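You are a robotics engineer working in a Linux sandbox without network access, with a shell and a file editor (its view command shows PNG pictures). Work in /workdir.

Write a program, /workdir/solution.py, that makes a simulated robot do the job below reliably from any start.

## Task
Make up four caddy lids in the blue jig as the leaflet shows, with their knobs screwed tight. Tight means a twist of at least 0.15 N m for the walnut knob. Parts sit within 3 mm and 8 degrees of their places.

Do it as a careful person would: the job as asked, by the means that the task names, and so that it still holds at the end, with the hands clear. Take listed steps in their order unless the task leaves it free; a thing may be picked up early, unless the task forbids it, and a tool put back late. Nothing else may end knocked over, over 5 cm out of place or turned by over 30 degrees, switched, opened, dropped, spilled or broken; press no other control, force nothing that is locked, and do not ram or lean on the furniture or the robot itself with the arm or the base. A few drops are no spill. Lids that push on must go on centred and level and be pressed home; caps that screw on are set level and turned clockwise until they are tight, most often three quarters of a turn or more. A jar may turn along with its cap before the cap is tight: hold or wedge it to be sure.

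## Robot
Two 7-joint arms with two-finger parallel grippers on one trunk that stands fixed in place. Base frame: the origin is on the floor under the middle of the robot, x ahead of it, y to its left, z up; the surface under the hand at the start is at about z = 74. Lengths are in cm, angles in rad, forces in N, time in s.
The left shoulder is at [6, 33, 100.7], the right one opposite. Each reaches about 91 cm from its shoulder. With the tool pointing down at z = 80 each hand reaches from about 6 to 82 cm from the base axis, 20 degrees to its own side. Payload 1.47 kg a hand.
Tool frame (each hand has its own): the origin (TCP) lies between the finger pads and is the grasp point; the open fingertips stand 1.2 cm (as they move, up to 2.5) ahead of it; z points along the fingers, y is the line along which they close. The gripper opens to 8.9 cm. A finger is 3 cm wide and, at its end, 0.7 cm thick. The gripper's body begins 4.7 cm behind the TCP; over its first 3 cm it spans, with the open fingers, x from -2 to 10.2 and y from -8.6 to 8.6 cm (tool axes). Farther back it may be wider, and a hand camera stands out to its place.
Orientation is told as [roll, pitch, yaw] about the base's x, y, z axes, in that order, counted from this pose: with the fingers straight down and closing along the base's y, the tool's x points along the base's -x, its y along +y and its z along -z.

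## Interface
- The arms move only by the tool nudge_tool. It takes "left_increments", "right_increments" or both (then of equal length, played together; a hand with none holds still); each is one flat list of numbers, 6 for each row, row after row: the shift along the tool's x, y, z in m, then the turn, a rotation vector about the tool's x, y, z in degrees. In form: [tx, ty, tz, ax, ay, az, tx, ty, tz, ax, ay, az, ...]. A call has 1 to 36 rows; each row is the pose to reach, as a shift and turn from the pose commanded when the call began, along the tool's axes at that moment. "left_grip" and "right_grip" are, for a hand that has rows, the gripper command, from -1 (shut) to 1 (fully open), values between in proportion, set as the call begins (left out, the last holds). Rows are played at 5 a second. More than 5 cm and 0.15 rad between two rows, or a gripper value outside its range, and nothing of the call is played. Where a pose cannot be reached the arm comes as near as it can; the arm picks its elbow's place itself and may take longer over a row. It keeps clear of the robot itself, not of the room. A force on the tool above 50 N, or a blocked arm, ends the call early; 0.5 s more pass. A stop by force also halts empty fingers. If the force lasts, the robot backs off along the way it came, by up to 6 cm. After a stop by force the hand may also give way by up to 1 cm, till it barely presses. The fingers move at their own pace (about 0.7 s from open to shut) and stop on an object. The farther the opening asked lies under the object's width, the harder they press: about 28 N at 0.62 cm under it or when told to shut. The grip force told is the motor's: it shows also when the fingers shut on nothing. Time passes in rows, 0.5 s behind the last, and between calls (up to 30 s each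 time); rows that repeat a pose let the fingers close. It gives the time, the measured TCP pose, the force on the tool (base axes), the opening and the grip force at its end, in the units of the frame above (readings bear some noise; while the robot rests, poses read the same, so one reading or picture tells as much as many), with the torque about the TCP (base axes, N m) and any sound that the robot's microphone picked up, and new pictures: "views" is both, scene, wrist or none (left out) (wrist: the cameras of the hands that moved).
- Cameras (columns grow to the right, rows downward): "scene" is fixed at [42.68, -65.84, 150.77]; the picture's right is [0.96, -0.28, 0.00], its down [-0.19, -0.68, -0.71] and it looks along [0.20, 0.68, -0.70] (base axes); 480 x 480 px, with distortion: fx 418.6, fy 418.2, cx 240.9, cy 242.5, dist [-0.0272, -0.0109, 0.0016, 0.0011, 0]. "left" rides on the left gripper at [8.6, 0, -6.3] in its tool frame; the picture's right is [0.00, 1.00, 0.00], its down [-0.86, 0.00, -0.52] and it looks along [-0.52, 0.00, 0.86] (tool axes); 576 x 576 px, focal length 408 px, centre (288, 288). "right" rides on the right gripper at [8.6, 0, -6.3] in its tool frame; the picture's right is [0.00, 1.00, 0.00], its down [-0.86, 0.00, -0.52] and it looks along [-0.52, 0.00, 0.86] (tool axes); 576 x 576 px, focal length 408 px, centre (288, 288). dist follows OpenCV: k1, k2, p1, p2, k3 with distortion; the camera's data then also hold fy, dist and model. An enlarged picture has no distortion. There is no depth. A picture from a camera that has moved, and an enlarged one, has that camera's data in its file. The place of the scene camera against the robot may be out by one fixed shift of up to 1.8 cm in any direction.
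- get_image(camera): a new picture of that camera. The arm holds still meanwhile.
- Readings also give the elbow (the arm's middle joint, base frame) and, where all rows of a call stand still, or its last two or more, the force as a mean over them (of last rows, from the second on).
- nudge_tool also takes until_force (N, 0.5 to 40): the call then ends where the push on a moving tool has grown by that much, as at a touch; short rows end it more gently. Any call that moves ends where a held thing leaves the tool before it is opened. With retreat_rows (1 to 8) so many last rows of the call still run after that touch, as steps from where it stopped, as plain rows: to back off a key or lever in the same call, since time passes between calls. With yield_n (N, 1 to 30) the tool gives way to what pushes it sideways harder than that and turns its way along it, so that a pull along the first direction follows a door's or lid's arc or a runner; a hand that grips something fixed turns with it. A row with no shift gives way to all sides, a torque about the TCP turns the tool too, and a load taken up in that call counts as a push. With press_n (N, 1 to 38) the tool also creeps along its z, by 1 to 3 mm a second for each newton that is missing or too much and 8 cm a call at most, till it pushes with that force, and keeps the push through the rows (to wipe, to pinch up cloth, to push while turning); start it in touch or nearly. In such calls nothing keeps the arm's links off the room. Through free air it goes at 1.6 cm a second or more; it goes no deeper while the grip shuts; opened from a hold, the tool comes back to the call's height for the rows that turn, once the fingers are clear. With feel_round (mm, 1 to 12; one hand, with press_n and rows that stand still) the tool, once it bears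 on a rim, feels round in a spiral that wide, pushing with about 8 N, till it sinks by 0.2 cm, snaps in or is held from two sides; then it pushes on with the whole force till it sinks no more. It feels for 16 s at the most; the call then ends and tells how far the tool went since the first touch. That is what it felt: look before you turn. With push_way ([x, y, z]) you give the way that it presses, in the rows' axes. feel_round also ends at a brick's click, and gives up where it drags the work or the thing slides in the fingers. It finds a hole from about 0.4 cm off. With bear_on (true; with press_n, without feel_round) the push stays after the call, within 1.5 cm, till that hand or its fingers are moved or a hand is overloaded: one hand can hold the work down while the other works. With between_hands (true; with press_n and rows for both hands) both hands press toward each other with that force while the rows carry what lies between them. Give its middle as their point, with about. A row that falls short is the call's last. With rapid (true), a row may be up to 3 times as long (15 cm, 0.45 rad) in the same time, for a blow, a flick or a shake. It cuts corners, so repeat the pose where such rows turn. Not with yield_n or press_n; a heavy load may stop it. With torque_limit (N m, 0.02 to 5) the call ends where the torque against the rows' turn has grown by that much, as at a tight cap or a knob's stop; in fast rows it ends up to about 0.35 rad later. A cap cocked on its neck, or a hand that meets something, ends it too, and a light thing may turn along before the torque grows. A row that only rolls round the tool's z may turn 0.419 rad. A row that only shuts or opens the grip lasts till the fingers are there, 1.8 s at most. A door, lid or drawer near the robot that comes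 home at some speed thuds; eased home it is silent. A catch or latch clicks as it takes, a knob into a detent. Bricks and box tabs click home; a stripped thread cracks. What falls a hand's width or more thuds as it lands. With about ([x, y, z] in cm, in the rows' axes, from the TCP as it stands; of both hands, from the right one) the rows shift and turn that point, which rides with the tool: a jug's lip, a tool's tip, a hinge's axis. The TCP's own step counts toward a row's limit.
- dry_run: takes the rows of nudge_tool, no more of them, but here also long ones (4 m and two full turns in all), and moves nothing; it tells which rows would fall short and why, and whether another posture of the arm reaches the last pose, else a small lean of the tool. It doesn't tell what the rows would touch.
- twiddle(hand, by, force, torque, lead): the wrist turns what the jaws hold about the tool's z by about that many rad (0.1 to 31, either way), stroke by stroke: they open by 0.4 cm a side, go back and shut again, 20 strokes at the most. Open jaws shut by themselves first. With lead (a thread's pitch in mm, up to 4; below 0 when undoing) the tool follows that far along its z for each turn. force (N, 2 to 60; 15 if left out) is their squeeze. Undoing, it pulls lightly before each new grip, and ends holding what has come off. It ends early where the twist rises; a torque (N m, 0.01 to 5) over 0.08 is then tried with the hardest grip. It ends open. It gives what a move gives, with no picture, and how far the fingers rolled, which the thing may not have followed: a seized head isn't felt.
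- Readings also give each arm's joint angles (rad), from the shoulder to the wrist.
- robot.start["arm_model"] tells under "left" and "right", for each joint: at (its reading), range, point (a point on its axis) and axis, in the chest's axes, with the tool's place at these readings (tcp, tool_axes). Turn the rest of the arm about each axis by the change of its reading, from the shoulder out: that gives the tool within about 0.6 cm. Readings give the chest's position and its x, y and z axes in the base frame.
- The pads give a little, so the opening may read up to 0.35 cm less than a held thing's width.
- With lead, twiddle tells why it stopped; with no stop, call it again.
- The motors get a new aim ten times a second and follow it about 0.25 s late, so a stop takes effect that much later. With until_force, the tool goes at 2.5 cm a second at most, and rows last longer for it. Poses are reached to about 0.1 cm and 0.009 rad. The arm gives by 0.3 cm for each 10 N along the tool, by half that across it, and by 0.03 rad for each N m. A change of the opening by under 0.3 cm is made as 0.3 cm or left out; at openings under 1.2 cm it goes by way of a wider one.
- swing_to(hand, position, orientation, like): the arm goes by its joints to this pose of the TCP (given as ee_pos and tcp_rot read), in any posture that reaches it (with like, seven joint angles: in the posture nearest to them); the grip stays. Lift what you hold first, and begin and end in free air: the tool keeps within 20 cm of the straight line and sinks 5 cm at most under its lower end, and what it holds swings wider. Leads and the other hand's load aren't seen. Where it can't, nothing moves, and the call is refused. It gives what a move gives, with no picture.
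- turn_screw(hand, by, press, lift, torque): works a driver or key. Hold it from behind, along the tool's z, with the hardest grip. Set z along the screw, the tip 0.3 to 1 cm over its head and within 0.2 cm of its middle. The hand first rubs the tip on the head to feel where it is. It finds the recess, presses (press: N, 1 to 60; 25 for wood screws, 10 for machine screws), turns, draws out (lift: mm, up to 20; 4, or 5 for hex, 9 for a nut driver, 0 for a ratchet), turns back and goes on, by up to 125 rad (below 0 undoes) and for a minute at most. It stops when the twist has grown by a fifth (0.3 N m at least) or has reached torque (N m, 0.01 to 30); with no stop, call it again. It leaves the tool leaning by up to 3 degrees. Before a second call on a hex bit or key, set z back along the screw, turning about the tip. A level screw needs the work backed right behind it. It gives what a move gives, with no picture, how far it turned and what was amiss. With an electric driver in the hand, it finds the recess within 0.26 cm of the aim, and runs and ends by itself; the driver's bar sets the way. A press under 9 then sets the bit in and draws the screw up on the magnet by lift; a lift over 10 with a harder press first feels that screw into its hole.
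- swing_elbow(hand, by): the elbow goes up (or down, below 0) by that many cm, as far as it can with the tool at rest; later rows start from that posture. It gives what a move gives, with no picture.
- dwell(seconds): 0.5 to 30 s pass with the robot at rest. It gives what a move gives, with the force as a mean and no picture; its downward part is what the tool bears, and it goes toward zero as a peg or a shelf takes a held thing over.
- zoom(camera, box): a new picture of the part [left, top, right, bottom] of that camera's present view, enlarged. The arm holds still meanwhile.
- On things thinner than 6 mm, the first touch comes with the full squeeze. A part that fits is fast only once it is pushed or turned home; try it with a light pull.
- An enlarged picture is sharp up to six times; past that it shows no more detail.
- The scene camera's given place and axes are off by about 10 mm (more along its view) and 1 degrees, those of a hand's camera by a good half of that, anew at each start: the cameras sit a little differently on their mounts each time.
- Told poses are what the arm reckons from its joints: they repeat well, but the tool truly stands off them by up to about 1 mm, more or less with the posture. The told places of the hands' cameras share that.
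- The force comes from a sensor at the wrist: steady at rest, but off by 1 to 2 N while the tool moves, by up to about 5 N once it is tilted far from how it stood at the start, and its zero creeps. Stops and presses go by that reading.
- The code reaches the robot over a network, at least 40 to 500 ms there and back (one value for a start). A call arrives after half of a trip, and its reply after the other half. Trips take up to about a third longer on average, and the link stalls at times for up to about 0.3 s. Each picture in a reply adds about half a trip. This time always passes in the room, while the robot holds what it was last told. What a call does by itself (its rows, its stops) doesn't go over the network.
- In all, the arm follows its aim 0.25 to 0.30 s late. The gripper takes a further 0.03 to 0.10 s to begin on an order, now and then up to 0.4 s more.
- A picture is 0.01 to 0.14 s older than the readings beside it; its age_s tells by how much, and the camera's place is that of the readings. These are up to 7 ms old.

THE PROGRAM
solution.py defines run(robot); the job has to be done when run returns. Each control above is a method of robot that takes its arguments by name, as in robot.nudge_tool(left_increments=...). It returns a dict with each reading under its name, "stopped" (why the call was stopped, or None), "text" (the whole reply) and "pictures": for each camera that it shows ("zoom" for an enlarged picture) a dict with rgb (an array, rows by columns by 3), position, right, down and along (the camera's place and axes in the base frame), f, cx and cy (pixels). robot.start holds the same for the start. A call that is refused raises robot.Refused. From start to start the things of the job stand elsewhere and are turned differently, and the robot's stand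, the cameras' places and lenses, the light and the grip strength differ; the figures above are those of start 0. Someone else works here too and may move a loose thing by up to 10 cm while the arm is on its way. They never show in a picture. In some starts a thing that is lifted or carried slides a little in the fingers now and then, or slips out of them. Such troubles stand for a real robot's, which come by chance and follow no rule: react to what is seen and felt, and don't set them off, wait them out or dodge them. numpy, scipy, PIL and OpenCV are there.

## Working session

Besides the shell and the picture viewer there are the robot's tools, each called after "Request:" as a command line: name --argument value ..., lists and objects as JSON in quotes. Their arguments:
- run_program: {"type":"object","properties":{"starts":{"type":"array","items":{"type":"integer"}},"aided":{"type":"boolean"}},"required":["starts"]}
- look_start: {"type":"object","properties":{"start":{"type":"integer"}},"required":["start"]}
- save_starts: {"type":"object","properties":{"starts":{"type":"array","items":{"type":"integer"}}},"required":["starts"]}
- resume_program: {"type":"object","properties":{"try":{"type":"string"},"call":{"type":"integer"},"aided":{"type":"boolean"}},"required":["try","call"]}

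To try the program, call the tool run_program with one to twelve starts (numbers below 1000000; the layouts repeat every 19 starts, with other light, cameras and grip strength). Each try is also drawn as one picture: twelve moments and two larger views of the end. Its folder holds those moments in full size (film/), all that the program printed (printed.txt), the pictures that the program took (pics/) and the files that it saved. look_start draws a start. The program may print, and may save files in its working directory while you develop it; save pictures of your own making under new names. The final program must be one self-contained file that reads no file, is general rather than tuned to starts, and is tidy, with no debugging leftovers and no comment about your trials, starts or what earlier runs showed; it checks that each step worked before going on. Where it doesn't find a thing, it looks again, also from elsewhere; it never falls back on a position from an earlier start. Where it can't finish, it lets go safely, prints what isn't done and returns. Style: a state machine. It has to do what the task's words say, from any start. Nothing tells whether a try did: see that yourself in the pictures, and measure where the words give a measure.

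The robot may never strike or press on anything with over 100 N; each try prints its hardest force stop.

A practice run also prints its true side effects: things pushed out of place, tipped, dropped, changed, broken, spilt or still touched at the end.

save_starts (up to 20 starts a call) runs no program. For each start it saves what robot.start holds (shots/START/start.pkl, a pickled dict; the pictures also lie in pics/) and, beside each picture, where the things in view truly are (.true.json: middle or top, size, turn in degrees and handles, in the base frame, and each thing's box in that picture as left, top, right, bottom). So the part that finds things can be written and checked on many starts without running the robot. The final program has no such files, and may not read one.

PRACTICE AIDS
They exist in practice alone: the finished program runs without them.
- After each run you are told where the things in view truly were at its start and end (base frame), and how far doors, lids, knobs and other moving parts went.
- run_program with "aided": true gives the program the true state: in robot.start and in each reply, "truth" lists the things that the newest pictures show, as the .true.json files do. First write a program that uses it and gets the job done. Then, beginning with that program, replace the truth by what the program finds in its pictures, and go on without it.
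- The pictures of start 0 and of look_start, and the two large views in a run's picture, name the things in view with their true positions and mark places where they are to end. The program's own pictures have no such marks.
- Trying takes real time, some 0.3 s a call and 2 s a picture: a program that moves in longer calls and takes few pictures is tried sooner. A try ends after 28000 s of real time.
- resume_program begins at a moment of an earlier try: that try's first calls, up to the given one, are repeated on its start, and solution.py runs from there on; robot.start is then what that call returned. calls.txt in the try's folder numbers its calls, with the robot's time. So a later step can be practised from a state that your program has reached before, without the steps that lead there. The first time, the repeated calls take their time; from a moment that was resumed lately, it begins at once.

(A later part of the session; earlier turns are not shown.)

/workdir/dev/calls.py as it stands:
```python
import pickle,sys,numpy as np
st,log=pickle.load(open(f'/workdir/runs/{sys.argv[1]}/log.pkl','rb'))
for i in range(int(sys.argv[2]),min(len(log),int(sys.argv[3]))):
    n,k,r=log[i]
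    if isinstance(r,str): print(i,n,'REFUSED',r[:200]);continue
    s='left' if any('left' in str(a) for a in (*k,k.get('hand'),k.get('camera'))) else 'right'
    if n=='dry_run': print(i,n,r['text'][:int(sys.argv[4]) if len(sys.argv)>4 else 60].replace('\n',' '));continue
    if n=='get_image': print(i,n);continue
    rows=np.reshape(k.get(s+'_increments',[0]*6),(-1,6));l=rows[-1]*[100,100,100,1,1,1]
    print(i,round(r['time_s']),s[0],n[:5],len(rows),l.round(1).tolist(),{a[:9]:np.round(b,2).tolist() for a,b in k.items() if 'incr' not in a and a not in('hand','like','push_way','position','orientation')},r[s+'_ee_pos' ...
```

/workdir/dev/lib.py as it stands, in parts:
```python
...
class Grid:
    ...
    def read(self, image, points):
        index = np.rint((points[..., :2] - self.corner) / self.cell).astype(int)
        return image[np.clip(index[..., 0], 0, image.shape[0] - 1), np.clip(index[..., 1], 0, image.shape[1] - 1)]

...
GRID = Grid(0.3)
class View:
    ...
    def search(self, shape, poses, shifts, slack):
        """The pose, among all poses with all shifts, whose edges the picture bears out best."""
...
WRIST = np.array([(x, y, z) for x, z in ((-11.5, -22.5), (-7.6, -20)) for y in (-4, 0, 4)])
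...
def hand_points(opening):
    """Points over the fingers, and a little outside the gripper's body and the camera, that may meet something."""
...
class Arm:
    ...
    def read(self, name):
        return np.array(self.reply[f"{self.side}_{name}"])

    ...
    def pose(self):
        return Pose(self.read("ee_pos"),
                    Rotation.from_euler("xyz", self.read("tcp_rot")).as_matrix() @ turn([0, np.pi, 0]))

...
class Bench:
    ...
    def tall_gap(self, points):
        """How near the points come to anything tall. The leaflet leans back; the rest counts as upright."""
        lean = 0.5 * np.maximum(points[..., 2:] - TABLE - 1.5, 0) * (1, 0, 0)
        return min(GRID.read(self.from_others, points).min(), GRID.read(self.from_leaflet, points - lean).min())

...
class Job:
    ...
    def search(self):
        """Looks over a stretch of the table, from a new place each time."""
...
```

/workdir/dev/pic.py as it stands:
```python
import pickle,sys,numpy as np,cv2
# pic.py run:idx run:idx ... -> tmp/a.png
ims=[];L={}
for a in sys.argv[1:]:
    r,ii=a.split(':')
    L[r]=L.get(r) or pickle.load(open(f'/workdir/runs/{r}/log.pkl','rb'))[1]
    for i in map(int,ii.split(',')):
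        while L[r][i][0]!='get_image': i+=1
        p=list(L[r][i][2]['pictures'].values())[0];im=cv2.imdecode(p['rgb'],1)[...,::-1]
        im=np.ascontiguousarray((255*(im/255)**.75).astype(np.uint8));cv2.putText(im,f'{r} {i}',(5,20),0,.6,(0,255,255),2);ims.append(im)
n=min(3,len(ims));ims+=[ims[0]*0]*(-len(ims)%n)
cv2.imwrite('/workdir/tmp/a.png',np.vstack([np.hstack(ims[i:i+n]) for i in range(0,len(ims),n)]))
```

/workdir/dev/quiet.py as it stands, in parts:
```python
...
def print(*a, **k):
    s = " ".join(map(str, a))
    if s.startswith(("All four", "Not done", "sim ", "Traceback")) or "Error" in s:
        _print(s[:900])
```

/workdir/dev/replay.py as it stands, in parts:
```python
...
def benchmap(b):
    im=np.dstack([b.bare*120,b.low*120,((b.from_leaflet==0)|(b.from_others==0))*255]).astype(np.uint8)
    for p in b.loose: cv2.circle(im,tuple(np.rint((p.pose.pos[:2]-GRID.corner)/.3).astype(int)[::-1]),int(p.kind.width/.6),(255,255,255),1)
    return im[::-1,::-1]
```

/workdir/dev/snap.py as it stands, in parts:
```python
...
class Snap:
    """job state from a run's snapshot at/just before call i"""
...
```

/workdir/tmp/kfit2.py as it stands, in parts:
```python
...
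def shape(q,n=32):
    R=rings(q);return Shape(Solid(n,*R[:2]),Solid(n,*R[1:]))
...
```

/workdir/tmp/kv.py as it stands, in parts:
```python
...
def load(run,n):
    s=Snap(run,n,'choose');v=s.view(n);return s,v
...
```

```bash
cd /workdir; cat src/60_plan.py; cat tmp/stall.py | head -50
```

```text
# ---------------------------------------------------------------- planning

PITCHES = np.radians([0, 6, -6, 10, -10, 15, -15, 22, -22, 30, -30, 38, 46, 52, 58])
FINGER_ROOM = 1.6       # how much wider than a part the fingers open to take it
LOOK_BACK = 8.0         # how far back along the fingers a part is looked at before it is taken
AWKWARD = 8.0           # the cost from which it may pay to set a part down nearer first
FIRST_TURN = 1.6        # the least turn that a knob is given before the fingers first let go


@dataclass
class Plan:
    """Which arm takes which part, and the tool's poses to take it and to put it down."""
    cost: float
    arm: Arm
    part: Part
    take: Pose
    put: Pose
    width: float            # of what the fingers close on
    opening: float          # with which they come down
    pocket: int = None      # None where the part is put down on the table
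    pitch: float = 0.0      # how the hand leans over the pocket


def in_hand(part, take):
    """A part's pose in the frame of the tool that takes it, with its y turned to the closing line."""
    held = take.inverse() @ part
    return held @ Pose.level((0, 0, 0), held.inverse().yaw)


class Planner:
    """Weighs the ways of taking a part and putting it down by reach, room and lean."""

    def __init__(self, bench, arms):
        self.bench, self.arms = bench, arms
        self.failed = []

    def crowding(self, pose, hand, boxes):
        """How hemmed in the hand is at a pose and on its way there; infinite if it does not fit."""
        gap = min(self.bench.tall_gap(pose.backed(back) @ hand) for back in (0, LOOK_BACK / 2, LOOK_BACK))
        low = room(pose @ np.concatenate([hand, WRIST]), boxes) if gap > 0.5 else 0
        return 3 * max(0, 1.2 - low) + 2 * max(0, 2 - gap) if low > 0.3 else np.inf

    def strain(self, arm, pose):
        """How awkward a pose is for the arm; infinite if it cannot be taken."""
        if not (arm.reaches(pose, 0.6) and arm.reaches(pose.backed(LOOK_BACK), 0.3)):
            return np.inf
        out = np.linalg.norm((pose.backed(10).pos - arm.shoulder)[:2])
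        misgivings = sum(other is arm and apart(tried, pose) < 2 and np.trace(tried.rot.T @ pose.rot) > 2.7
                         for other, tried in self.failed)
        askew = np.linalg.norm(pose.rot[:2, 2]) - pose.rot[:2, 2] @ unit((pose.pos - arm.shoulder)[:2])
        return (0.6 * max(0, 3 - arm.slack(pose)) + 0.1 * max(0, 35 - out) + 3 * misgivings ** 2 + 2 * askew ** 2
                + 3 * max(0, abs(arm.swing(pose) - np.pi) - 2.5) + 2 * max(0, -arm.sign * arm.bearing(pose.pos) - 0.7))

    def allows(self, arm, pose, opening, part=None):
        """Whether the arm can take this pose, with room for the hand among all things but this part."""
        return self.strain(arm, pose) + self.crowding(pose, hand_points(opening), self.bench.boxes(part)) < np.inf

    def scope(self, arm, pose, axis, way):
        """How far the hand can turn about the plumb line through axis: anticlockwise for way 1."""
        hand, angle = hand_points(KNOB.width + FINGER_ROOM), 0.0
        while angle < 6:
            turned = pose.spun(way * (angle + 0.1), axis)
            if (arm.slack(turned) < 0.5 or abs(arm.swing(turned) - np.pi) > np.pi - SWING_LIMIT - 0.15
                    or self.bench.tall_gap(turned @ hand) < 1):
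                break
            angle += 0.1
        return angle

    # -------- straight into the jig

    def grasps(self, arm, kind, place, pitch, boxes, turning=False):
        """Usual tool poses for a level part, each with its cost. With turning there is room to start a thread."""
        hand, options = hand_points(kind.width + FINGER_ROOM), []
        for yaw in place.yaw + np.arange(0, 2 * np.pi - 0.01, QUARTER if kind.square else np.pi / 12):
            pose = grasp(kind, place, yaw, pitch)
            cost = self.strain(arm, pose)
            if cost < np.inf:
                cost += self.crowding(pose, hand, boxes)
            if turning and cost < np.inf:
                scope = self.scope(arm, pose, place.pos, -1)
                cost += 0.3 * max(0, 4 - scope) if scope >= FIRST_TURN else np.inf
            if cost < np.inf:
                options.append((cost, pose))
        return options

    def direct(self, parts):
        """The cheapest plan for each pair of a part and a pocket."""
        plans, kind = {}, self.bench.due
        boxes = {part: self.bench.boxes(part) for part in (*parts, None)}
        for pitch, arm in product(PITCHES[np.abs(PITCHES) < np.radians(16 if kind is KNOB else 31)], self.arms):
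            takes = [(*option, part) for part in parts
                     for option in self.grasps(arm, kind, part.pose, pitch, boxes[part])]
            puts = [(*option, pocket) for pocket in self.bench.open_pockets(kind) if takes for option in
                    self.grasps(arm, kind, seat_of(arm.jig, pocket, kind), pitch, boxes[None], turning=kind is KNOB)]
            for (first, take, part), (second, put, pocket) in product(takes, puts):
                cost = 7 * abs(pitch) + first + second + 0.15 * abs(wrap(take.yaw - put.yaw))
                if (part, pocket) not in plans or cost < plans[part, pocket].cost:
                    plans[part, pocket] = Plan(cost, arm, part, take, put, kind.width, kind.width + FINGER_ROOM,
                                               pocket, pitch)
        return plans

    def in_place(self, part):
        """The plan for screwing on a knob that stands on its stud."""
        place, boxes = Pose(part.pose.pos), self.bench.boxes(part)
        plans = [Plan(cost + 7 * abs(pitch), arm, part, pose, pose, KNOB.width, KNOB.width + FINGER_ROOM,
                      part.pocket, pitch)
                 for pitch, arm in product(PITCHES[:7], self.arms)
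                 for cost, pose in self.grasps(arm, KNOB, place, pitch, boxes, turning=True)]
        return min(plans, key=attrgetter("cost"), default=None)

    # -------- by way of the table

    def takes(self, part):
        """Yields cost, pose, width and opening of the ways in which a hand fits on a part as it lies."""
        boxes = self.bench.boxes(part)
        for grip, spare in product(part.kind.grips, (FINGER_ROOM, 0.8)):
            frame, tip = part.pose @ grip.frame, fingertip(grip.width)
            roll = np.arcsin(np.clip(frame.rot[2, 1], -1, 1))
            face = frame @ (lattice(1, 0.2, np.eye(3)[[0, 2]]) * (grip.halves[0], 0, grip.halves[1]) * 0.91)
            hand = np.concatenate([hand_points(grip.width + spare), finger_points(grip.width, ((1.2, 0, 0),))])
            for pitch, aside in product(PITCHES if abs(roll) < 0.75 else (), (0, 0.9, -0.9)):
                for depth in np.arange(1.2, -2.5, -0.15):
                    pose = Pose.tool(frame.pos, frame.yaw, pitch, roll).nudged([aside, 0, depth - tip, 0, 0, 0])
                    across, _, along = (pose.inverse() @ face).T
                    area = 4 * np.prod(grip.halves) * np.mean((np.abs(across) < 1.2) & (along < tip))
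                    if area < 0.3:
                        break
                    cost = self.crowding(pose, hand, boxes)
                    if cost < np.inf:
                        yield (cost + grip.cost + 2 * (FINGER_ROOM - spare) + 3 * abs(pitch) + 5 * abs(roll)
                               + abs(aside) + 4 * max(0, 1.2 - area), pose, grip.width, grip.width + spare)
                        break

    @staticmethod
    def rests(kind, held, opening):
        """Costs and tool poses, the best first, for letting a held part go over the origin so that it ends upright.

        A part that cannot be turned so far at once is laid on its side.
        """
        hand, options = hand_points(opening), []
        for pitch in np.radians(np.arange(-48, 61, 3)):
            tool = Pose.tool((0, 0, 0), 0, pitch)
            part = tool @ held
            under = (part @ kind.shape.corners)[:, 2].min()
            drop = max(0, under - (tool @ hand)[:, 2].min() + 0.1)
            options.append((kind.cost_of_tilt(part.tilt) + (3 if kind.square else 8) * drop + 2 * abs(pitch),
                            tool.shifted([*-(part @ kind.middle)[:2], drop - under])))
        return sorted(options, key=itemgetter(0))

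    def set_down(self, arm, kind, held, opening, start):
        """Cost and tool pose for putting a held part down at a free place that is handy for the arm.

        A part that is left on its side has its upper end toward the shoulder, for the next grip.
        """
        handy = arm.shoulder + 55 * unit((self.bench.jig.pos - arm.shoulder) * (1, 0.5, 0))
        hand, boxes, best = hand_points(opening), self.bench.boxes(), (np.inf, None)
        for (cost, rest), spot, yaw in product(self.rests(kind, held, opening), self.bench.free_spots(handy),
                                               start.yaw + np.arange(12) * np.pi / 6):
            if cost > best[0]:
                break
            put = Pose.level(spot, yaw) @ rest
            cost += self.strain(arm, put) + 0.04 * apart(put, start) + 0.3 * abs(wrap(yaw - start.yaw))
            if kind.cost_of_tilt((put @ held).tilt) > 10:
                axis = (put @ held).rot[:2, 2]
                cost += 3 * (np.linalg.norm(axis) - axis @ unit((arm.shoulder - spot)[:2]))
            if cost < best[0]:
                best = min(best, (cost + self.crowding(put, hand, boxes), put), key=itemgetter(0))
        return best

    def relay(self, part):
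        """The plan that brings a part, however it lies, to a free and handy place on the table."""
        options = []
        for cost, take, width, opening in self.takes(part):
            held = in_hand(part.pose, take)
            strain, arm = min(((self.strain(arm, take), arm) for arm in self.arms), key=itemgetter(0))
            if strain < np.inf:
                options.append((cost + strain + self.rests(part.kind, held, opening)[0][0],
                                Plan(cost + strain, arm, part, take, None, width, opening)))
        plans = []
        for _, plan in sorted(options, key=itemgetter(0))[:6]:
            cost, put = self.set_down(plan.arm, part.kind, in_hand(part.pose, plan.take), plan.opening, plan.take)
            if put is not None:
                plans.append(replace(plan, cost=plan.cost + cost, put=put))
        return min(plans, key=attrgetter("cost"), default=None)

    def next_plan(self, busy):
        """Shares the parts out among the pockets and picks the next move; parts that lie astray come first."""
        parts, pockets = self.bench.parts(self.bench.due), self.bench.open_pockets(self.bench.due)
        for part in parts:
            plan = part.astray and (self.relay(part) if part.pocket is None else self.in_place(part))
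            if plan:
                return plan
        parts = [part for part in parts if not part.astray]
        direct = self.direct(parts)
        costs = [[min(direct[part, pocket].cost, AWKWARD) if (part, pocket) in direct else AWKWARD
                  for pocket in pockets] for part in parts]
        pairs = [(parts[i], pockets[k]) for i, k in zip(*linear_sum_assignment(np.reshape(costs, (-1, len(pockets)))))]
        plans = [direct[pair] for pair in pairs if pair in direct]
        if all(plan.cost >= AWKWARD for plan in plans):
            relays = [self.relay(part) for part, _ in pairs]
            plans += [replace(plan, cost=plan.cost + 2) for plan in relays if plan]
        return min(plans, key=lambda plan: plan.cost + 2 * (plan.arm is not busy), default=None)

    # -------- ways

    def kept_clear(self, arm, pose):
        """The pose, brought as far toward the shoulder as it takes to reach it and to stay off tall things."""
        pose, hand = arm.drawn_in(pose), hand_points(OPEN)
        for _ in range(15):
            if self.bench.tall_gap(pose @ hand) > 2:
                break
            pose = pose.shifted(unit((arm.shoulder - pose.pos) * (1, 1, 0)))
        return pose

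    def route(self, arm, goal, height, step, opening):
        """Poses up to a height, across and down to the goal, drawn in as far as tall things and the reach ask."""
        hand, start = hand_points(opening), arm.aim
        over = [pose.at_height(max(pose.pos[2], height)) for pose in (start, goal)]
        routes = []
        for inward in (0, 5, 10, 16, 24):
            drawn = [pose.shifted(inward * unit((arm.shoulder - pose.pos) * (1, 1, 0))) for pose in over]
            stops = [start]
            for stop in (over[0], *drawn, over[1]):
                if np.linalg.norm(stop.pos - stops[-1].pos) > 0.5 and np.linalg.norm(stop.pos - goal.pos) > 0.5:
                    stops.append(stop)
            poses = [pose for a, b in zip(stops, stops[1:] + [goal]) for pose in arm.path(a, b, step)]
            margins = np.array([min(self.bench.tall_gap(pose @ hand), 5 * arm.slack(pose)) for pose in poses])
            routes.append((np.square(np.maximum(2 - margins, 0)).sum() + 0.1 * inward, poses))
        return min(routes, key=itemgetter(0))[1]
import re,glob,numpy as np,collections,pickle
np.set_printoptions(suppress=True,precision=2,linewidth=200)
D=collections.defaultdict(list);lift=[]
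for f in sorted(glob.glob('runs/01[238]*/trace.txt')):
    L=open(f).read().split('\n');log=pickle.load(open(f[:-9]+'log.pkl','rb'))[1]
    for i,l in enumerate(L):
        ch=next((x for x in L[i::-1] if ' choose ' in x),'');s='left' if 'left' in ch else 'right'
        if ' start_thread' in l and '#' in l:
            a,b=map(int,re.search(r'#(\d+)-(\d+)',l).groups())
            if b-a>4 and all(s+'_force' in log[a+j][2] for j in (1,2,4)): lift.append([log[a+2][2][s+'_ee_pos'][2]-log[a+1][2][s+'_ee_pos'][2],np.hypot(*log[a+1][2][s+'_force'][:2]),log[a+1][2][s+'_force'][2],log[a+2][2][s+'_force'][2],log[a+4][2][s+'_force'][2]])
        if ' insert h' not in l: continue
        a,b=map(int,re.search(r'#(\d+)-(\d+)',l).groups())
        if b-a<3: continue
        k=ch.split('choose ')[1].split()[0];h=float(re.search(r'h (\S+)',l)[1])
        p0,p1=(np.array(log[j][2][s+'_ee_pos']) for j in (a+1,b-1))
        D[k].append(f"{h+p0[2]-p1[2]:.2f}>{h:.1f}({np.linalg.norm((p1-p0)[:2]):.2f},{log[b-1][2]['time_s']-log[a+1][2]['time_s']:.0f}s)")
for k,v in D.items(): print(k,' '.join(sorted(v)))
lift=np.array(lift);print(np.percentile(lift,[0,5,50,95,100],axis=0))
```

```bash
cd /workdir; cat src/20_shapes.py | sed -n 60,187p; cat dev/wrap.py | head -80; cat dev/resume.py | head -60
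```

```text
    def edges(self, eye):
        """Points and directions of the edges that show from eye."""
        points = self.samples[:, :3]
        first, second = ((unit(eye - points) * self.samples[:, k:k + 3]).sum(1) for k in (6, 9))
        shows = (first * second < 0) | ((np.minimum(first, second) > 0.1) & (self.samples[:, 12] > 0))
        for solid in self.solids:
            shows[shows] = ~solid.hides(points[shows], eye)
        return points[shows], self.samples[shows, 3:6]


class JigShape:
    """The outlines of the jig's blue body; its origin is at the height of the pockets' floor."""
    signed = True
    FLOOR, DEPTH, CHAMFER = 0.8, 0.7, 0.12
    BODY, PLATE, LABEL, POCKET = (8.53, 8.53), (9.0, 11.5), (0.81, 2.51), (2.265, 2.265)
    POCKETS = np.array([(x, y, 0.0) for x, y in product((4.8, -4.8), (4.8, -4.8))])
    PALE_PATCHES = [np.array(list(product((-x, x), ys, zs))) for x, ys, zs in (
        (9.2, (8.5, 11.7), (-0.8, 0)), (9.2, (-8.5, -11.7), (-0.8, 0)), (0.95, (-2.65, 2.65), (0.7, 0.75)))]

    def __init__(self):
        body, label = self.outline((0, 0, 0), self.BODY, 1, 15), self.outline((0, 0, 0), self.LABEL, -1, 7)
        pockets = [row for centre in self.POCKETS for row in self.outline(centre, self.POCKET, -1, 7)]
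        self.points, self.outward = np.array(body + label + pockets).transpose(1, 0, 2)
        self.on_body, self.on_label, _ = np.repeat(np.eye(3, dtype=bool), (len(body), len(label), len(pockets)), 1)

    @staticmethod
    def outline(centre, halves, sign, count):
        rows = []
        for axis, side, share in product((0, 1), (1, -1), np.linspace(-0.75, 0.75, count)):
            normal, along = np.eye(3)[axis] * side, np.eye(3)[1 - axis]
            rows.append((centre + normal * halves[axis] + along * halves[1 - axis] * share, normal * sign))
        return rows

    def edges(self, eye):
        """Where the blue ends as seen from eye; the blue lies to the left of each direction."""
        faces_eye = ((eye - self.points) * self.outward).sum(1) > 0
        heights = np.where(self.on_label, self.DEPTH + 0.03, np.where(faces_eye, 0, self.DEPTH - self.CHAMFER))
        shows = ~(self.on_body & faces_eye & (self.outward[:, 0] != 0))
        return (self.points + np.outer(heights, UP))[shows], np.cross(UP, self.outward)[shows]

    def pattern(self, yaw, cell):
        """A top view, 1 on the blue and 0 elsewhere, with NaN outside the jig's surroundings."""
        steps = np.arange(-round(15 / cell), round(15 / cell) + 1) * cell
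        x, y = np.meshgrid(steps, steps, indexing="ij")
        local = np.abs(np.dstack([x, y]) @ turn(UP * yaw)[:2, :2])
        blue = (local < self.BODY).all(2) & ~(local < self.LABEL).all(2)
        blue &= ~(np.abs(local - self.POCKETS[0, :2]) < self.POCKET).all(2)
        return np.where((local < np.add(self.BODY, 1.5)).all(2), blue, np.nan)


JIG = JigShape()


def core_solids(z):
    """Base, step and stud of a core whose underside is at z."""
    return (Solid(4, (2.2, z + 0.08), (2.2, z + 1.38)), Solid(4, (1.8, z + 1.38), (1.8, z + 2.1), (1.66, z + 2.29)),
            Solid(8, (0.3, z + 2.29), (0.3, z + 3.58), (0.21, z + 3.7)))


@dataclass(frozen=True)
class Grip:
    """Two opposite faces that the fingers can close on. The frame's y runs through their middles."""
    frame: Pose
    width: float
    halves: tuple       # the faces' half sizes along the frame's x and z
    cost: float = 0.0


def side_grips(count, width, half, low, high):
    return [Grip(Pose.level(UP * (low + high) / 2, yaw), width, (half, (high - low) / 2))
            for yaw in np.arange(count) * 2 * np.pi / count]


@dataclass(frozen=True, eq=False)
class Kind:
    """A kind of part. Its frame's origin is the middle of its underside, and heights count from there."""
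    name: str
    shape: Shape        # on its own
    seated: Shape       # as it shows on the parts that went in before it
    grips: list         # the usual one first
    body: float         # height without the stud
    height: float       # height with the stud
    seat: float         # how far over the pocket's floor it comes to rest
    lead_in: float      # how far over its seat it may first touch
    hover: float        # how far back from its seat it lets the camera see past it
    tip_height: float   # the fingertips' lowest point
    squeeze: float      # how far under its width the fingers are asked to go
    settling: dict      # by tilt in degrees, the cost of letting it go so: low where it ends upright
    square: bool = True

    @property
    def width(self):
        return self.grips[0].width

    @property
    def middle(self):
        return UP * self.body / 2

    def cost_of_tilt(self, tilt):
        return np.interp(np.degrees(tilt), list(self.settling), list(self.settling.values()))


CORE_SHAPE = Shape(*core_solids(0))
RING, LID = Solid(4, (2.55, 0), (2.55, 0.5)), Solid(4, (2.8, 0), (2.8, 1.2))
KNOB_SHAPE = Shape(Solid(24, (0.9, 0), (0.9, 0.5)), Solid(24, (0.9, 0.5), (1.3, 1.0), (1.3, 2.25), (1.055, 2.6)),
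                   hollows=[polygon(12, 0.37, 0)])
WALL_GRIPS = [Grip(Pose.level(UP * 0.25, yaw) @ Pose((0, side * 2.2, 0)), 0.7, (0.6, 0.25), cost=1.5)
              for yaw, side in product(np.arange(4) * QUARTER, (1, -1))]
END_GRIPS = [Grip(Pose(UP * 1.3, turn([side * QUARTER, 0, 0])), 2.6, (0.6, 0.6), cost=1.0) for side in (1, -1)]

CORE = Kind("core", CORE_SHAPE, CORE_SHAPE, side_grips(4, 4.4, 2.2, 0.08, 1.38),
            body=2.3, height=3.7, seat=0.0, lead_in=0.7, hover=7.0, tip_height=0.8, squeeze=1.6,
            settling={0: 0, 50: 4, 70: 13, 98: 13, 110: 25})
SEAL = Kind("seal", Shape(RING, holes=[polygon(4, 1.845, 0.5)]), Shape(RING, core_solids(-1.4)[2]),
            side_grips(4, 5.1, 2.55, 0, 0.5) + WALL_GRIPS,
            body=0.5, height=0.5, seat=1.4, lead_in=0.9, hover=6.0, tip_height=-0.4, squeeze=0.7,
            settling={0: 0, 65: 5, 90: 13, 115: 5, 180: 0})
TOP = Kind("top", Shape(LID, holes=[polygon(12, 0.4, 1.2)], hollows=[polygon(4, 1.9, 0)]),
           Shape(LID, core_solids(-1.9)[2]), side_grips(4, 5.6, 2.8, 0, 1.2),
           body=1.2, height=1.2, seat=1.9, lead_in=1.8, hover=6.0, tip_height=0.25, squeeze=1.2,
           settling={0: 0, 70: 6, 80: 12, 95: 13, 103: 30})
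KNOB = Kind("knob", KNOB_SHAPE, KNOB_SHAPE, side_grips(24, 2.6, 0.5, 1.0, 2.25) + END_GRIPS,
            body=2.6, height=2.6, seat=3.63, lead_in=0.2, hover=3.5, tip_height=0.5, squeeze=2.6,
            settling={0: 0, 18: 4, 35: 24, 90: 16, 125: 22, 140: 34}, square=False)
KINDS = (CORE, SEAL, TOP, KNOB)
RAILS = 1.5          # height of the rails on which the seals are laid out
THREAD = 0.53        # how far a knob sinks from the thread's start till it is tight
PITCH = 0.1          # how far it sinks in one turn


# ---- development wrapper
import pickle as _pickle, time as _time, traceback as _tb, os as _os


class _Log:
    def __init__(self, robot):
        self._r, self.start, self.Refused, self.log = robot, robot.start, robot.Refused, []
        self.t = 0

    def __getattr__(self, name):
        def call(**k):
            try:
                r = getattr(self._r, name)(**k)
            except self.Refused as e:
                self.log.append((name, k, str(e))); raise
            self.t = r.get("time_s", self.t)
            q = dict(r)
            if r.get("pictures"):
                q["pictures"] = {c: dict(p, rgb=cv2.imencode(".png", p["rgb"])[1]) for c, p in r["pictures"].items()}
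            self.log.append((name, k, q))
            return r
        return call


_STATES = ("locate_jig calibrate choose search inspect approach take carry put_down align insert retry release "
           "start_thread try_thread screw tighten recover finish").split()
_BEFORE = {}
_snaps = {}


def _snap(job):
    d = {k: v for k, v in job.__dict__.items() if k not in _STATES and k != "robot"}
    keep = [(a, a.robot, a.reply) for a in job.arms]
    for a in job.arms:
        a.robot, a.reply = None, {k: v for k, v in a.reply.items() if k != "pictures"}
    import zlib
    try:
        memo = {}
        def enc(o):
            if isinstance(o, Kind): return ("@kind", o.name)
            if type(o) in (Pose, Part, Plan, Arm, Bench, Planner):
                if id(o) in memo: return ("@ref", id(o))
                memo[id(o)] = 1
                return ("@obj", type(o).__name__, id(o), {k: enc(v) for k, v in o.__dict__.items()})
            if isinstance(o, list): return [enc(v) for v in o]
            if isinstance(o, tuple): return ("@tuple", [enc(v) for v in o])
            if isinstance(o, dict): return {k: enc(v) for k, v in o.items()}
            if isinstance(o, np.ndarray) and o.size > 10000 and o.dtype != bool: return o.astype(np.float16)
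            return o
        return zlib.compress(_pickle.dumps(enc(d)), 1)
    finally:
        for a, r, q in keep:
            a.robot, a.reply = r, q


def _unsnap(job, blob, robot):
    import zlib
    memo, G = {}, globals()
    def dec(o):
        if isinstance(o, tuple):
            if o[0] == "@kind": return next(k for k in KINDS if k.name == o[1])
            if o[0] == "@ref": return memo[o[1]]
            if o[0] == "@tuple": return tuple(dec(v) for v in o[1])
            x = memo[o[2]] = object.__new__(G[o[1]])
            x.__dict__.update({k: dec(v) for k, v in o[3].items()})
            return x
        if isinstance(o, list): return [dec(v) for v in o]
        if isinstance(o, dict): return {k: dec(v) for k, v in o.items()}
        if isinstance(o, np.ndarray) and o.dtype == np.float16: return o.astype(np.float32)
        return o
    job.__dict__.update(dec(_pickle.loads(zlib.decompress(blob))))
    for a in job.arms:
        a.robot = robot


def _trace(job, robot, out):
    np.set_printoptions(suppress=True, linewidth=200, precision=2)
    def say(*a):


def _make(robot):
    run, key, state = _RESUME
    job = object.__new__(Job)
    job.robot = robot
    _unsnap(job, _pickle.load(open(f"/workdir/runs/{run}/snaps.pkl", "rb"))[key], robot)
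    for a in job.arms:
        a.reply = robot.start if f"{a.side}_ee_pos" in robot.start else a.reply
        a.aim = a.pose
        a.chest = np.array(a.reply["chest position"])
    job.uncalibrated = []
    job.most_in = sum(job.bench.stacks)
    return job


def _setup(job, robot):
    job.locate_jig = getattr(job, _RESUME[2])
    if len(_RESUME) > 3:
        pass
    _extra(job, robot)


def _extra(job, robot):
    pass
```

```bash
cd /workdir; cat > tmp/stall2.py <<'EOF'
import re,glob,numpy as np,collections,pickle
np.set_printoptions(suppress=True,precision=2,linewidth=200)
for f in sorted(glob.glob('runs/0[12][0-9]*/trace.txt')):
    if int(f[5:8])<12: continue
    L=open(f).read().split('\n')
    try: log=pickle.load(open(f[:-9]+'log.pkl','rb'))[1]
    except Exception: continue
    for i,l in enumerate(L):
        ch=next((x for x in L[i::-1] if ' choose ' in x),'');s='left' if 'left' in ch else 'right'
        if ' insert' not in l or '#' not in l: continue
        a,b=map(int,re.search(r'#(\d+)-(\d+)',l).groups())
        if 'choose top' not in ch: continue
        fr=[j for j in range(a,b) if 'feel_round' in log[j][1]]
        if not fr: continue
        q=log[fr[0]-1][2]
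        print(f[5:-10],fr,'pitch',re.search(r'pitch (\S+)',ch)[1] if 'pitch' in ch else '', l.split('insert')[1][:40],'| F',np.array(q[s+'_force']),'z',q[s+'_ee_pos'][2])
        for j in fr:
            r=log[j][2]; print('     ',np.array(r[s+'_ee_pos'])-q[s+'_ee_pos'],np.array(r[s+'_force']),r[s+'_width'],str(r['stopped'])[:60], '|', [x for x in r['text'].split('\n') if 'felt' in x or 'sank' in x or 'feel' in x][:1])
        print('      next:',L[i+1][:100])
EOF
python tmp/stall2.py | cut -c1-260 | head -70
```

```text
012_start23 [210] pitch 0  h -0.12 off [-0.08  0.05] F [-0.3 -0.2  | F [ 0.  -0.4  0.3] z 80.31
      [-0.07 -0.01 -1.27] [-0.3 -0.2  0.6] 5.6 stopped in row 3 (right hand): it sank and bears again, or i | ['stopped in row 3 (right hand): it sank and bears again, or is held from two sides; the commanded pose is now the measured one']
      next:            find_seated top [-0.02 -0.04 -0.06] [-0.27  0.13  0.11] 0.91
012_start23 [262] pitch 0  h -0.09 off [-0.29  0.06] F [ 0.6 -0.5  | F [0.4 0.2 0.3] z 80.44
      [-0.34  0.03 -1.32] [ 0.6 -0.5  1.2] 5.6 stopped in row 3 (right hand): it sank and bears again, or i | ['stopped in row 3 (right hand): it sank and bears again, or is held from two sides; the commanded pose is now the measured one']
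      next:            find_seated top [ 0.17 -0.06 -0.1 ] [0.12 0.01 0.07] 0.93
012_start8 [231, 232] pitch 0  h 0.34 off [-0.28 -0.13] F [11.   1.3   | F [-0.6 -0.3  0.8] z 79.51
      [-0.35  0.13 -0.02] [ 5.2 -3.1  9.8] 5.62 None | []
      [-0.46 -0.19 -0.01] [11.   1.3  5.2] 5.62 None | []
      next:    381 #233-233 retry  
012_start8 [239, 240] pitch 0  h 0.36 off [0.07 0.08] F [-1.7 -0.3  1. | F [-0.1  0.7  1. ] z 79.47
      [-0.08 -0.28 -0.01] [-0.2  1.3  8.9] 5.62 None | []
      [0.06 0.03 0.02] [-1.7 -0.3  1.7] 5.62 stopped in row 3 (right hand): it sank and bears again, or i | ['stopped in row 3 (right hand): it sank and bears again, or is held from two sides; the commanded pose is now the measured one']
      next:    414 #241-241 retry  
012_start8 [247, 248] pitch 0  h 0.35 off [ 0.08 -0.22] F [-0.7  0.9   | F [-0.3 -0.3  0.4] z 79.48
      [-0.34 -0.34 -0.05] [ 1.9  3.4 10.7] 5.62 None | []
      [ 0.05 -0.35 -0.03] [-0.7  0.9  0.7] 5.62 stopped in row 3 (right hand): it sank and bears again, or i | ['stopped in row 3 (right hand): it sank and bears again, or is held from two sides; the commanded pose is now the measured one']
      next:    !! retry the top does not go in
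012_start9 [218] pitch 0  h -0.09 off [-0.12 -0.05] F [-1.3  2.8  | F [-0.7  0.2  0.9] z 80.41
      [-0.15 -0.04 -1.32] [-1.3  2.8  8.8] 5.61 None | []
      next:            find_seated top [ 0.03  0.01 -0.07] [ 0.26  0.42 -0.92] 0.99
013_start11 [573] pitch 0  h -0.52 off [-0.17 -0.01] F [10.5  6.   | F [ 0.6 -0.6  1.9] z 79.89
      [-0.51 -0.04 -1.28] [10.5  6.   4.8] 5.6 None | []
      next:    915 #574-574 retry  
013_start18 [475] pitch 0  h -0.01 off [-0.17  0.24] F [0.  0.3 0. | F [-0.4  0.1  0.9] z 80.51
      [-0.31  0.2  -1.39] [0.  0.3 0.6] 5.6 stopped in row 3 (right hand): it sank and bears again, or i | ['stopped in row 3 (right hand): it sank and bears again, or is held from two sides; the commanded pose is now the measured one']
      next:            find_seated top [ 0.02  0.06 -0.09] [ 0.24  0.2  -0.1 ] 0.96
018_start1000 [278] pitch 0  h 0.00 off [-0.21 -0.1 ] F [2.7 9.9 7.5 | F [-0.2  0.  -0.5] z 80.44
      [-0.37 -0.19 -1.21] [2.7 9.9 7.5] 5.6 None | []
      next:            find_seated top [-0.09  0.14 -0.04] [ 0.45  0.25 -0.4 ] 0.94
018_start1000 [294] pitch 0  h -0.28 off [-0.15  0.19] F [-0.8 -5.8  | F [-0.1 -0.2 -0.4] z 80.52
      [-0.12  0.21 -1.5 ] [-0.8 -5.8  9.8] 5.6 None | []
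      next:            find_seated top [ 0.15 -0.14 -0.07] [-0.2   0.29 -0.07] 0.94
018_start1001 [212] pitch 0  h -0.10 off [-0.04  0.48] F [0.6 0.3 0. | F [-0.1  0.9 -0.7] z 80.34
      [-0.01  0.5  -1.27] [0.6 0.3 0. ] 4.52 stopped in row 3 (right hand): the force on the tool passed  | []
      next:    386 #213-215 recover  
018_start1002 [227] pitch 0  h -0.02 off [-0.06  0.28] F [-0.4 -0.3  | F [-0.1 -0.5 -0.5] z 80.53
      [-0.18  0.25 -1.36] [-0.4 -0.3  0.3] 5.59 stopped in row 3 (right hand): it sank and bears again, or i | ['stopped in row 3 (right hand): it sank and bears again, or is held from two sides; the commanded pose is now the measured one']
      next:            find_seated top [ 0.06  0.08 -0.1 ] [ 0.49  0.34 -0.17] 0.94
018_start1007 [220] pitch 6  h 0.23 off [-0.21 -0.07] F [0.6 1.5 0.1 | F [-0.1  0.5  0.9] z 79.53
      [-0.34 -0.16 -0.21] [0.6 1.5 0.1] 5.6 stopped in row 3 (right hand): it sank and bears again, or i | ['stopped in row 3 (right hand): it sank and bears again, or is held from two sides; the commanded pose is now the measured one']
      next:            find_seated top [ 0.15  0.05 -0.07] [ 0.3  -0.01  0.38] 0.91
018_start1015 [223] pitch 0  h -0.04 off [-0.06  0.23] F [-1.1 -0.1  | F [-0.7 -0.9  0.9] z 80.45
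      [-0.09  0.12 -1.34] [-1.1 -0.1  1. ] 5.6 stopped in row 3 (right hand): it sank and bears again, or i | ['stopped in row 3 (right hand): it sank and bears again, or is held from two sides; the commanded pose is now the measured one']
      next:            find_seated top [-0.   -0.04 -0.11] [-0.37  0.28  0.26] 0.92
018_start1015 [239] pitch 0  h -0.14 off [0.04 0.08] F [-1.9  0.4  8 | F [-0.7 -0.6  0.1] z 80.38
      [-0.03  0.05 -1.32] [-1.9  0.4  8.2] 5.6 None | []
      next:            find_seated top [ 0.06 -0.06 -0.12] [-0.22  0.35  0.49] 0.88
022_start1009 [274, 275] pitch 0  h 0.48 off [-0.01  0.02] F [-2.4 -0.5   | F [-0.1 -0.1  0.8] z 79.8
      [-0.21 -0.16 -0.02] [0.3 0.3 1. ] 5.59 stopped in row 3 (right hand): it sank and bears again, or i | ['stopped in row 3 (right hand): it sank and bears again, or is held from two sides; the commanded pose is now the measured one']
      [-0.06  0.   -0.12] [-2.4 -0.5  9.4] 5.59 None | []
      next:    530 #276-276 retry  
022_start1014 [261] pitch 30  h -0.18 off [-0.54 -0.34] F [0.5 0.4 0. | F [ 0.2 -0.1  0.5] z 79.91
      [-0.58 -0.41 -0.48] [0.5 0.4 0. ] 4.38 stopped in row 3 (right hand): the held thing left the tool; | []
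      next:    495 #262-264 recover  
022_start1014 [352, 353] pitch 0  h -0.11 off [-0.06  0.1 ] F [0.2 0.5 1. | F [0.  0.3 0.7] z 79.92
      [-0.09 -0.02 -0.12] [1.4 1.2 6.6] 5.6 None | []
      [-0.16 -0.04 -0.96] [0.2 0.5 1. ] 5.6 stopped in row 3 (right hand): it sank and bears again, or i | ['stopped in row 3 (right hand): it sank and bears again, or is held from two sides; the commanded pose is now the measured one']
      next:            find_seated top [-0.03  0.03 -0.08] [0.09 0.16 1.61] 0.99
```

```bash
cd /workdir; grep -n "#4[1-6][0-9]" runs/022_start1012/trace.txt | cut -c1-220 | head -40; python dev/calls.py 022_start1012 419 425 | cut -c1-250; python dev/pic.py 022_start1012:421,443; ls runs/022_start1012 runs/022_start1012/film | head -30
```

```text
167:   717 #416-419 release  
168:   717 #419-419 choose knob [ 77.72 -26.51  74.  ] right cost 6.9 pitch 0 swing 290>288 pocket None cpu 5
169:   725 #419-422 approach [ 78.01 -26.86  74.  ] 
171:   728 #422-424 take w 4.24 f 0.0 held None 
172:   732 #424-426 recover  
174:   744 #426-438 inspect [4, 4, 3, 4] [0, 0, 0, 1] leads [] 
175:   744 #438-438 choose knob [ 78.06 -26.91  74.  ] right cost 7.3 pitch -15 swing 290>42 pocket 2 
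176:   758 #438-444 approach [ 78.03 -26.91  74.  ] 
178:   761 #444-446 take w 4.24 f 0.1 held None 
179:   764 #446-448 recover  
181:   779 #448-460 inspect [4, 4, 3, 4] [0, 0, 0, 1] leads [] 
182:   779 #460-460 choose knob [ 77.98 -26.97  74.  ] right cost 8.8 pitch 0 swing 334>307 pocket None cpu 6
183:   797 #460-466 approach [ 78.1  -27.02  74.01] 
184:   797 #466-466 choose knob [ 78.1  -27.02  74.01] right cost 8.6 pitch 0 swing 319>317 pocket None cpu 6
185:   804 #466-469 approach [ 78.09 -26.98  74.04] 
186:   810 #469-472 take w 2.6 f 19.8 held [-0.1  -0.    3.45] 
419 dry_run every row is in reach
420 725 r nudge 12 [19.9, -24.5, 3.5, 2.2, -14.7, 13.6] {'right_gri': -0.06} [77.03, -29.01, 85.21] 75 F [0.2, 0.3, 1.2] M 0.02 w 4.24 0.0 
421 get_image
422 727 r nudge 3 [0.3, -0.4, 4.4, 0.0, 0.0, -0.0] {} [77.59, -28.27, 80.87] 75 F [0.0, -0.2, 0.9] M 0.03 w 4.24 0.0 
423 728 r nudge 8 [-0.0, -0.0, 3.5, 0.0, 0.0, -0.0] {'until_for': 7} [77.74, -28.11, 80.23] 75 F [0.0, 0.2, 1.5] M 0.01 w 4.24 0.0 stopped in row 4 (right hand): the force on the tool changed by as muc
424 730 r nudge 2 [0.0, 0.0, 0.0, 0.0, 0.0, 0.0] {'right_gri': 0.22} [77.66, -28.06, 80.28] 75 F [-0.3, 0.1, 1.6] M -0.01 w 5.44 0.1 
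runs/022_start1012:
calls.txt
film
film.png
log.pkl
pics
printed.txt
snaps.pkl
solution.py
trace.txt

runs/022_start1012/film:
00_0s.png
01_40s.png
02_69s.png
03_103s.png
04_179s.png
05_224s.png
06_309s.png
07_389s.png
08_542s.png
09_748s.png
10_831s.png
11_947s.png
```

View /workdir/tmp/a.png

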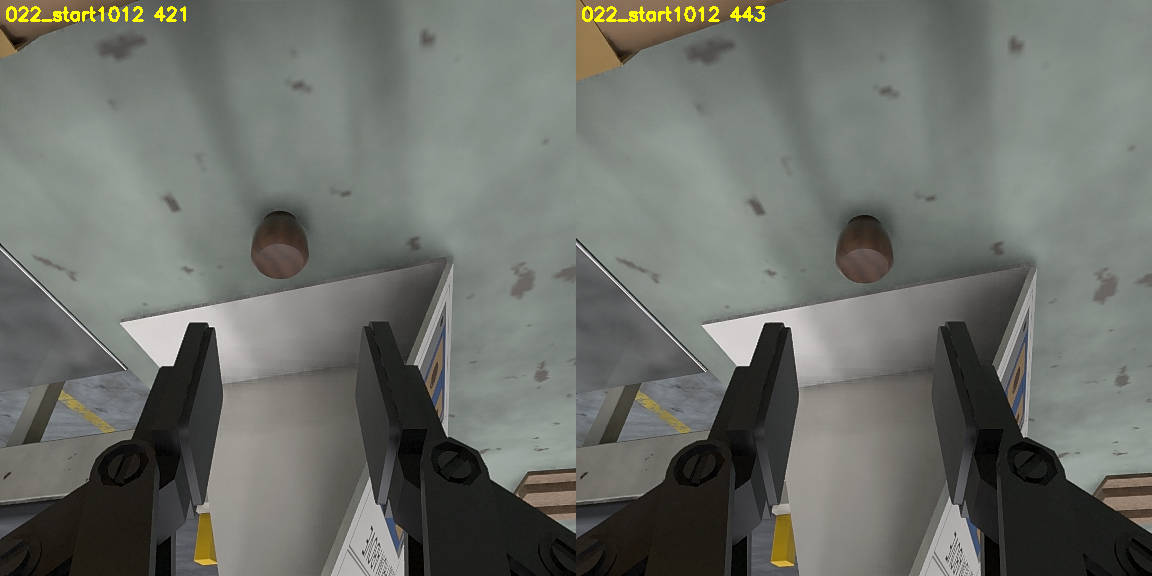

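```bash
cd /workdir; cat dev/snap.py | head -70; ls shots | head -30; python - <<'EOF'
import json,glob
for s in sorted(glob.glob('/workdir/shots/*'),key=lambda x:int(x.split('/')[-1]))[:19]:
    for f in glob.glob(s+'/pics/*scene*.true.json'):
        d=json.load(open(f))
        th=d if isinstance(d,list) else d.get('things',d)
        for t in th:
            if 'leaf' in json.dumps(t)[:80]: print(s[-2:],json.dumps(t)[:200])
EOF
```

```text
from lib import *
import pickle,time,sys
_pickle=pickle
np.set_printoptions(suppress=True,linewidth=200,precision=2)
_w=open('/workdir/dev/wrap.py').read()
exec(_w[_w.index('def _unsnap'):_w.index('def _trace')])
from replay import draw,save,benchmap
class Snap:
    """job state from a run's snapshot at/just before call i"""
    Refused=KeyError
    cache={}
    def __init__(s,run,i,name=None):
        if run not in s.cache:
            s.cache.clear()
            s.cache[run]=pickle.load(open(f'/workdir/runs/{run}/log.pkl','rb')),pickle.load(open(f'/workdir/runs/{run}/snaps.pkl','rb'))
        (s.start,s.log),s.snaps=s.cache[run]
        s.key=[k for k in s.snaps if k[0]<=i and name in(None,k[1])][-1]
        s.job=Job(s);_unsnap(s.job,s.snaps[s.key],s);s.i=s.key[0]
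        s.arms={a.side:a for a in s.job.arms};s.bench=s.job.bench
        def view_of(arm,*a,**k):
            v=s.view(s.i);s.job.busy=s.arm;return v
        s.job.view_of=view_of
    def get_image(s,camera):
        r=s.log[s.i-1][2];return dict(r,pictures={c:dict(p,rgb=cv2.imdecode(p['rgb'],1)) for c,p in r['pictures'].items()})
    def view(s,i=None):
        i=s.i if i is None else i
        while s.log[i][0]!='get_image': i+=1
        s.i=i+1;s.arm=arm=s.arms[s.log[i][1]['camera']]
        j=i-1
        while j>=0 and (s.log[j][0] in('get_image','dry_run') or isinstance(s.log[j][2],str)): j-=1
        arm.reply=s.log[j][2] if j>=0 else s.start;arm.aim=arm.pose
        return arm.look()
0
1
10
11
12
13
14
15
16
17
18
2
3
4
5
6
7
8
9
```

```bash
cd /workdir; python - <<'EOF'
import json,glob
f=glob.glob('/workdir/shots/5/pics/*scene*.true.json')[0]
d=json.load(open(f)); th=d if isinstance(d,list) else d.get('things',d)
print([ (t.get('name') if isinstance(t,dict) else t) for t in th])
EOF
grep -n "def benchmap" -A22 dev/replay.py | head -40; grep -n "class Grid" -A40 src/30_view.py | head -60
```

```text
['lid core', 'lid seal', 'bamboo top', 'lid core', 'lid seal', 'bamboo top', 'lid core', 'lid seal', 'bamboo top', 'lid core', 'lid seal', 'bamboo top', 'walnut knob', 'walnut knob', 'walnut knob', 'walnut knob']
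34:def benchmap(b):
35-    im=np.dstack([b.bare*120,b.low*120,((b.from_leaflet==0)|(b.from_others==0))*255]).astype(np.uint8)
36-    for p in b.loose: cv2.circle(im,tuple(np.rint((p.pose.pos[:2]-GRID.corner)/.3).astype(int)[::-1]),int(p.kind.width/.6),(255,255,255),1)
37-    return im[::-1,::-1]
4:class Grid:
5-    """Cells on a level plane in front of the robot; rows run along x and columns along y."""
6-
7-    def __init__(self, cell):
8-        self.cell = cell
9-        self.corner = np.array([12.0, -85.0])
10-        self.x, self.y = np.meshgrid(np.arange(12, 115, cell), np.arange(-85, 85, cell), indexing="ij")
11-
12-    def points(self, z):
13-        return np.dstack([self.x, self.y, np.full_like(self.x, z)])
14-
15-    def place(self, index):
16-        return self.corner + np.asarray(index) * self.cell
17-
18-    def read(self, image, points):
19-        index = np.rint((points[..., :2] - self.corner) / self.cell).astype(int)
20-        return image[np.clip(index[..., 0], 0, image.shape[0] - 1), np.clip(index[..., 1], 0, image.shape[1] - 1)]
21-
22-    def round(self, point, radius):
23-        return np.hypot(self.x - point[0], self.y - point[1]) < radius
24-
25-    def disc(self, radius, hole=0.0):
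26-        steps = np.arange(-round(radius / self.cell), round(radius / self.cell) + 1) * self.cell
27-        distance = np.hypot(*np.meshgrid(steps, steps))
28-        return ((distance <= radius) & (distance >= hole)).astype(np.uint8)
29-
30-
31-GRID = Grid(0.3)
32-
33-
34-class View:
35-    """A picture with its camera. mount corrects the camera's told place; bench is the table's colour."""
36-    DIRECTIONS = 8
37-
38-    def __init__(self, picture, mount=np.zeros(6), bench=None):
39-        self.rgb = picture["rgb"].astype(np.float32)
40-        self.focal = picture["f"]
41-        self.centre = np.array([picture["cx"], picture["cy"]]) - 0.5
42-        self.told = Pose(picture["position"], np.column_stack([picture[k] for k in ("right", "down", "along")]))
43-        self.camera = self.told.nudged(mount)
44-        self.bench = bench
```

```bash
cd /workdir; cat > tmp/l1.py <<'EOF'
from snap import *
s=Snap('022_start1012',424)
b=s.bench
im=np.ascontiguousarray(benchmap(b)); im=cv2.resize(im,None,fx=3,fy=3,interpolation=cv2.INTER_NEAREST)
H,W=im.shape[:2]
arm=s.arms['right']
def px(p): 
    i=(p[:2]-GRID.corner)/.3
    return int(W-3*i[1]),int(H-3*i[0])
for c,col in((423,(0,255,255)),(445,(255,255,0))):
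    arm.reply=s.log[c][2]
    P=arm.pose@np.concatenate([hand_points(4.2),WRIST])
    g=[b.tall_gap(p[None]) for p in P]
    for k in np.argsort(g)[:4]: print(c,P[k],g[k])
    for p in P: cv2.circle(im,px(p),2,col,-1)
cv2.imwrite('tmp/a.png',im[:700,500:1500])
EOF
PYTHONPATH=dev:tmp:$PYTHONPATH python tmp/l1.py; python dev/calls.py 022_start1012 445 446 | cut -c1-200
```

```text
423 [ 78.51 -40.32 108.2 ] 1.7998047
423 [ 76.72 -24.18  89.13] 1.9775391
423 [ 78.65 -24.7   89.14] 2.4003906
423 [ 80.58 -25.22  89.14] 2.9355469
445 [ 78.59 -39.91 108.23] 1.859375
445 [ 76.71 -23.98  88.99] 1.9775391
445 [ 78.65 -24.5   89.  ] 2.0996094
445 [ 80.58 -25.02  89.  ] 2.6367188
445 761 r nudge 8 [-0.0, 0.0, 3.5, -0.0, 0.0, 0.0] {'until_for': 7} [77.73, -28.01, 80.13] 75 F [0.3, 0.5, 1.5] M 0.02 w 4.24 0.1 stopped in row 4 (right hand): the force on the tool changed by as muc
```

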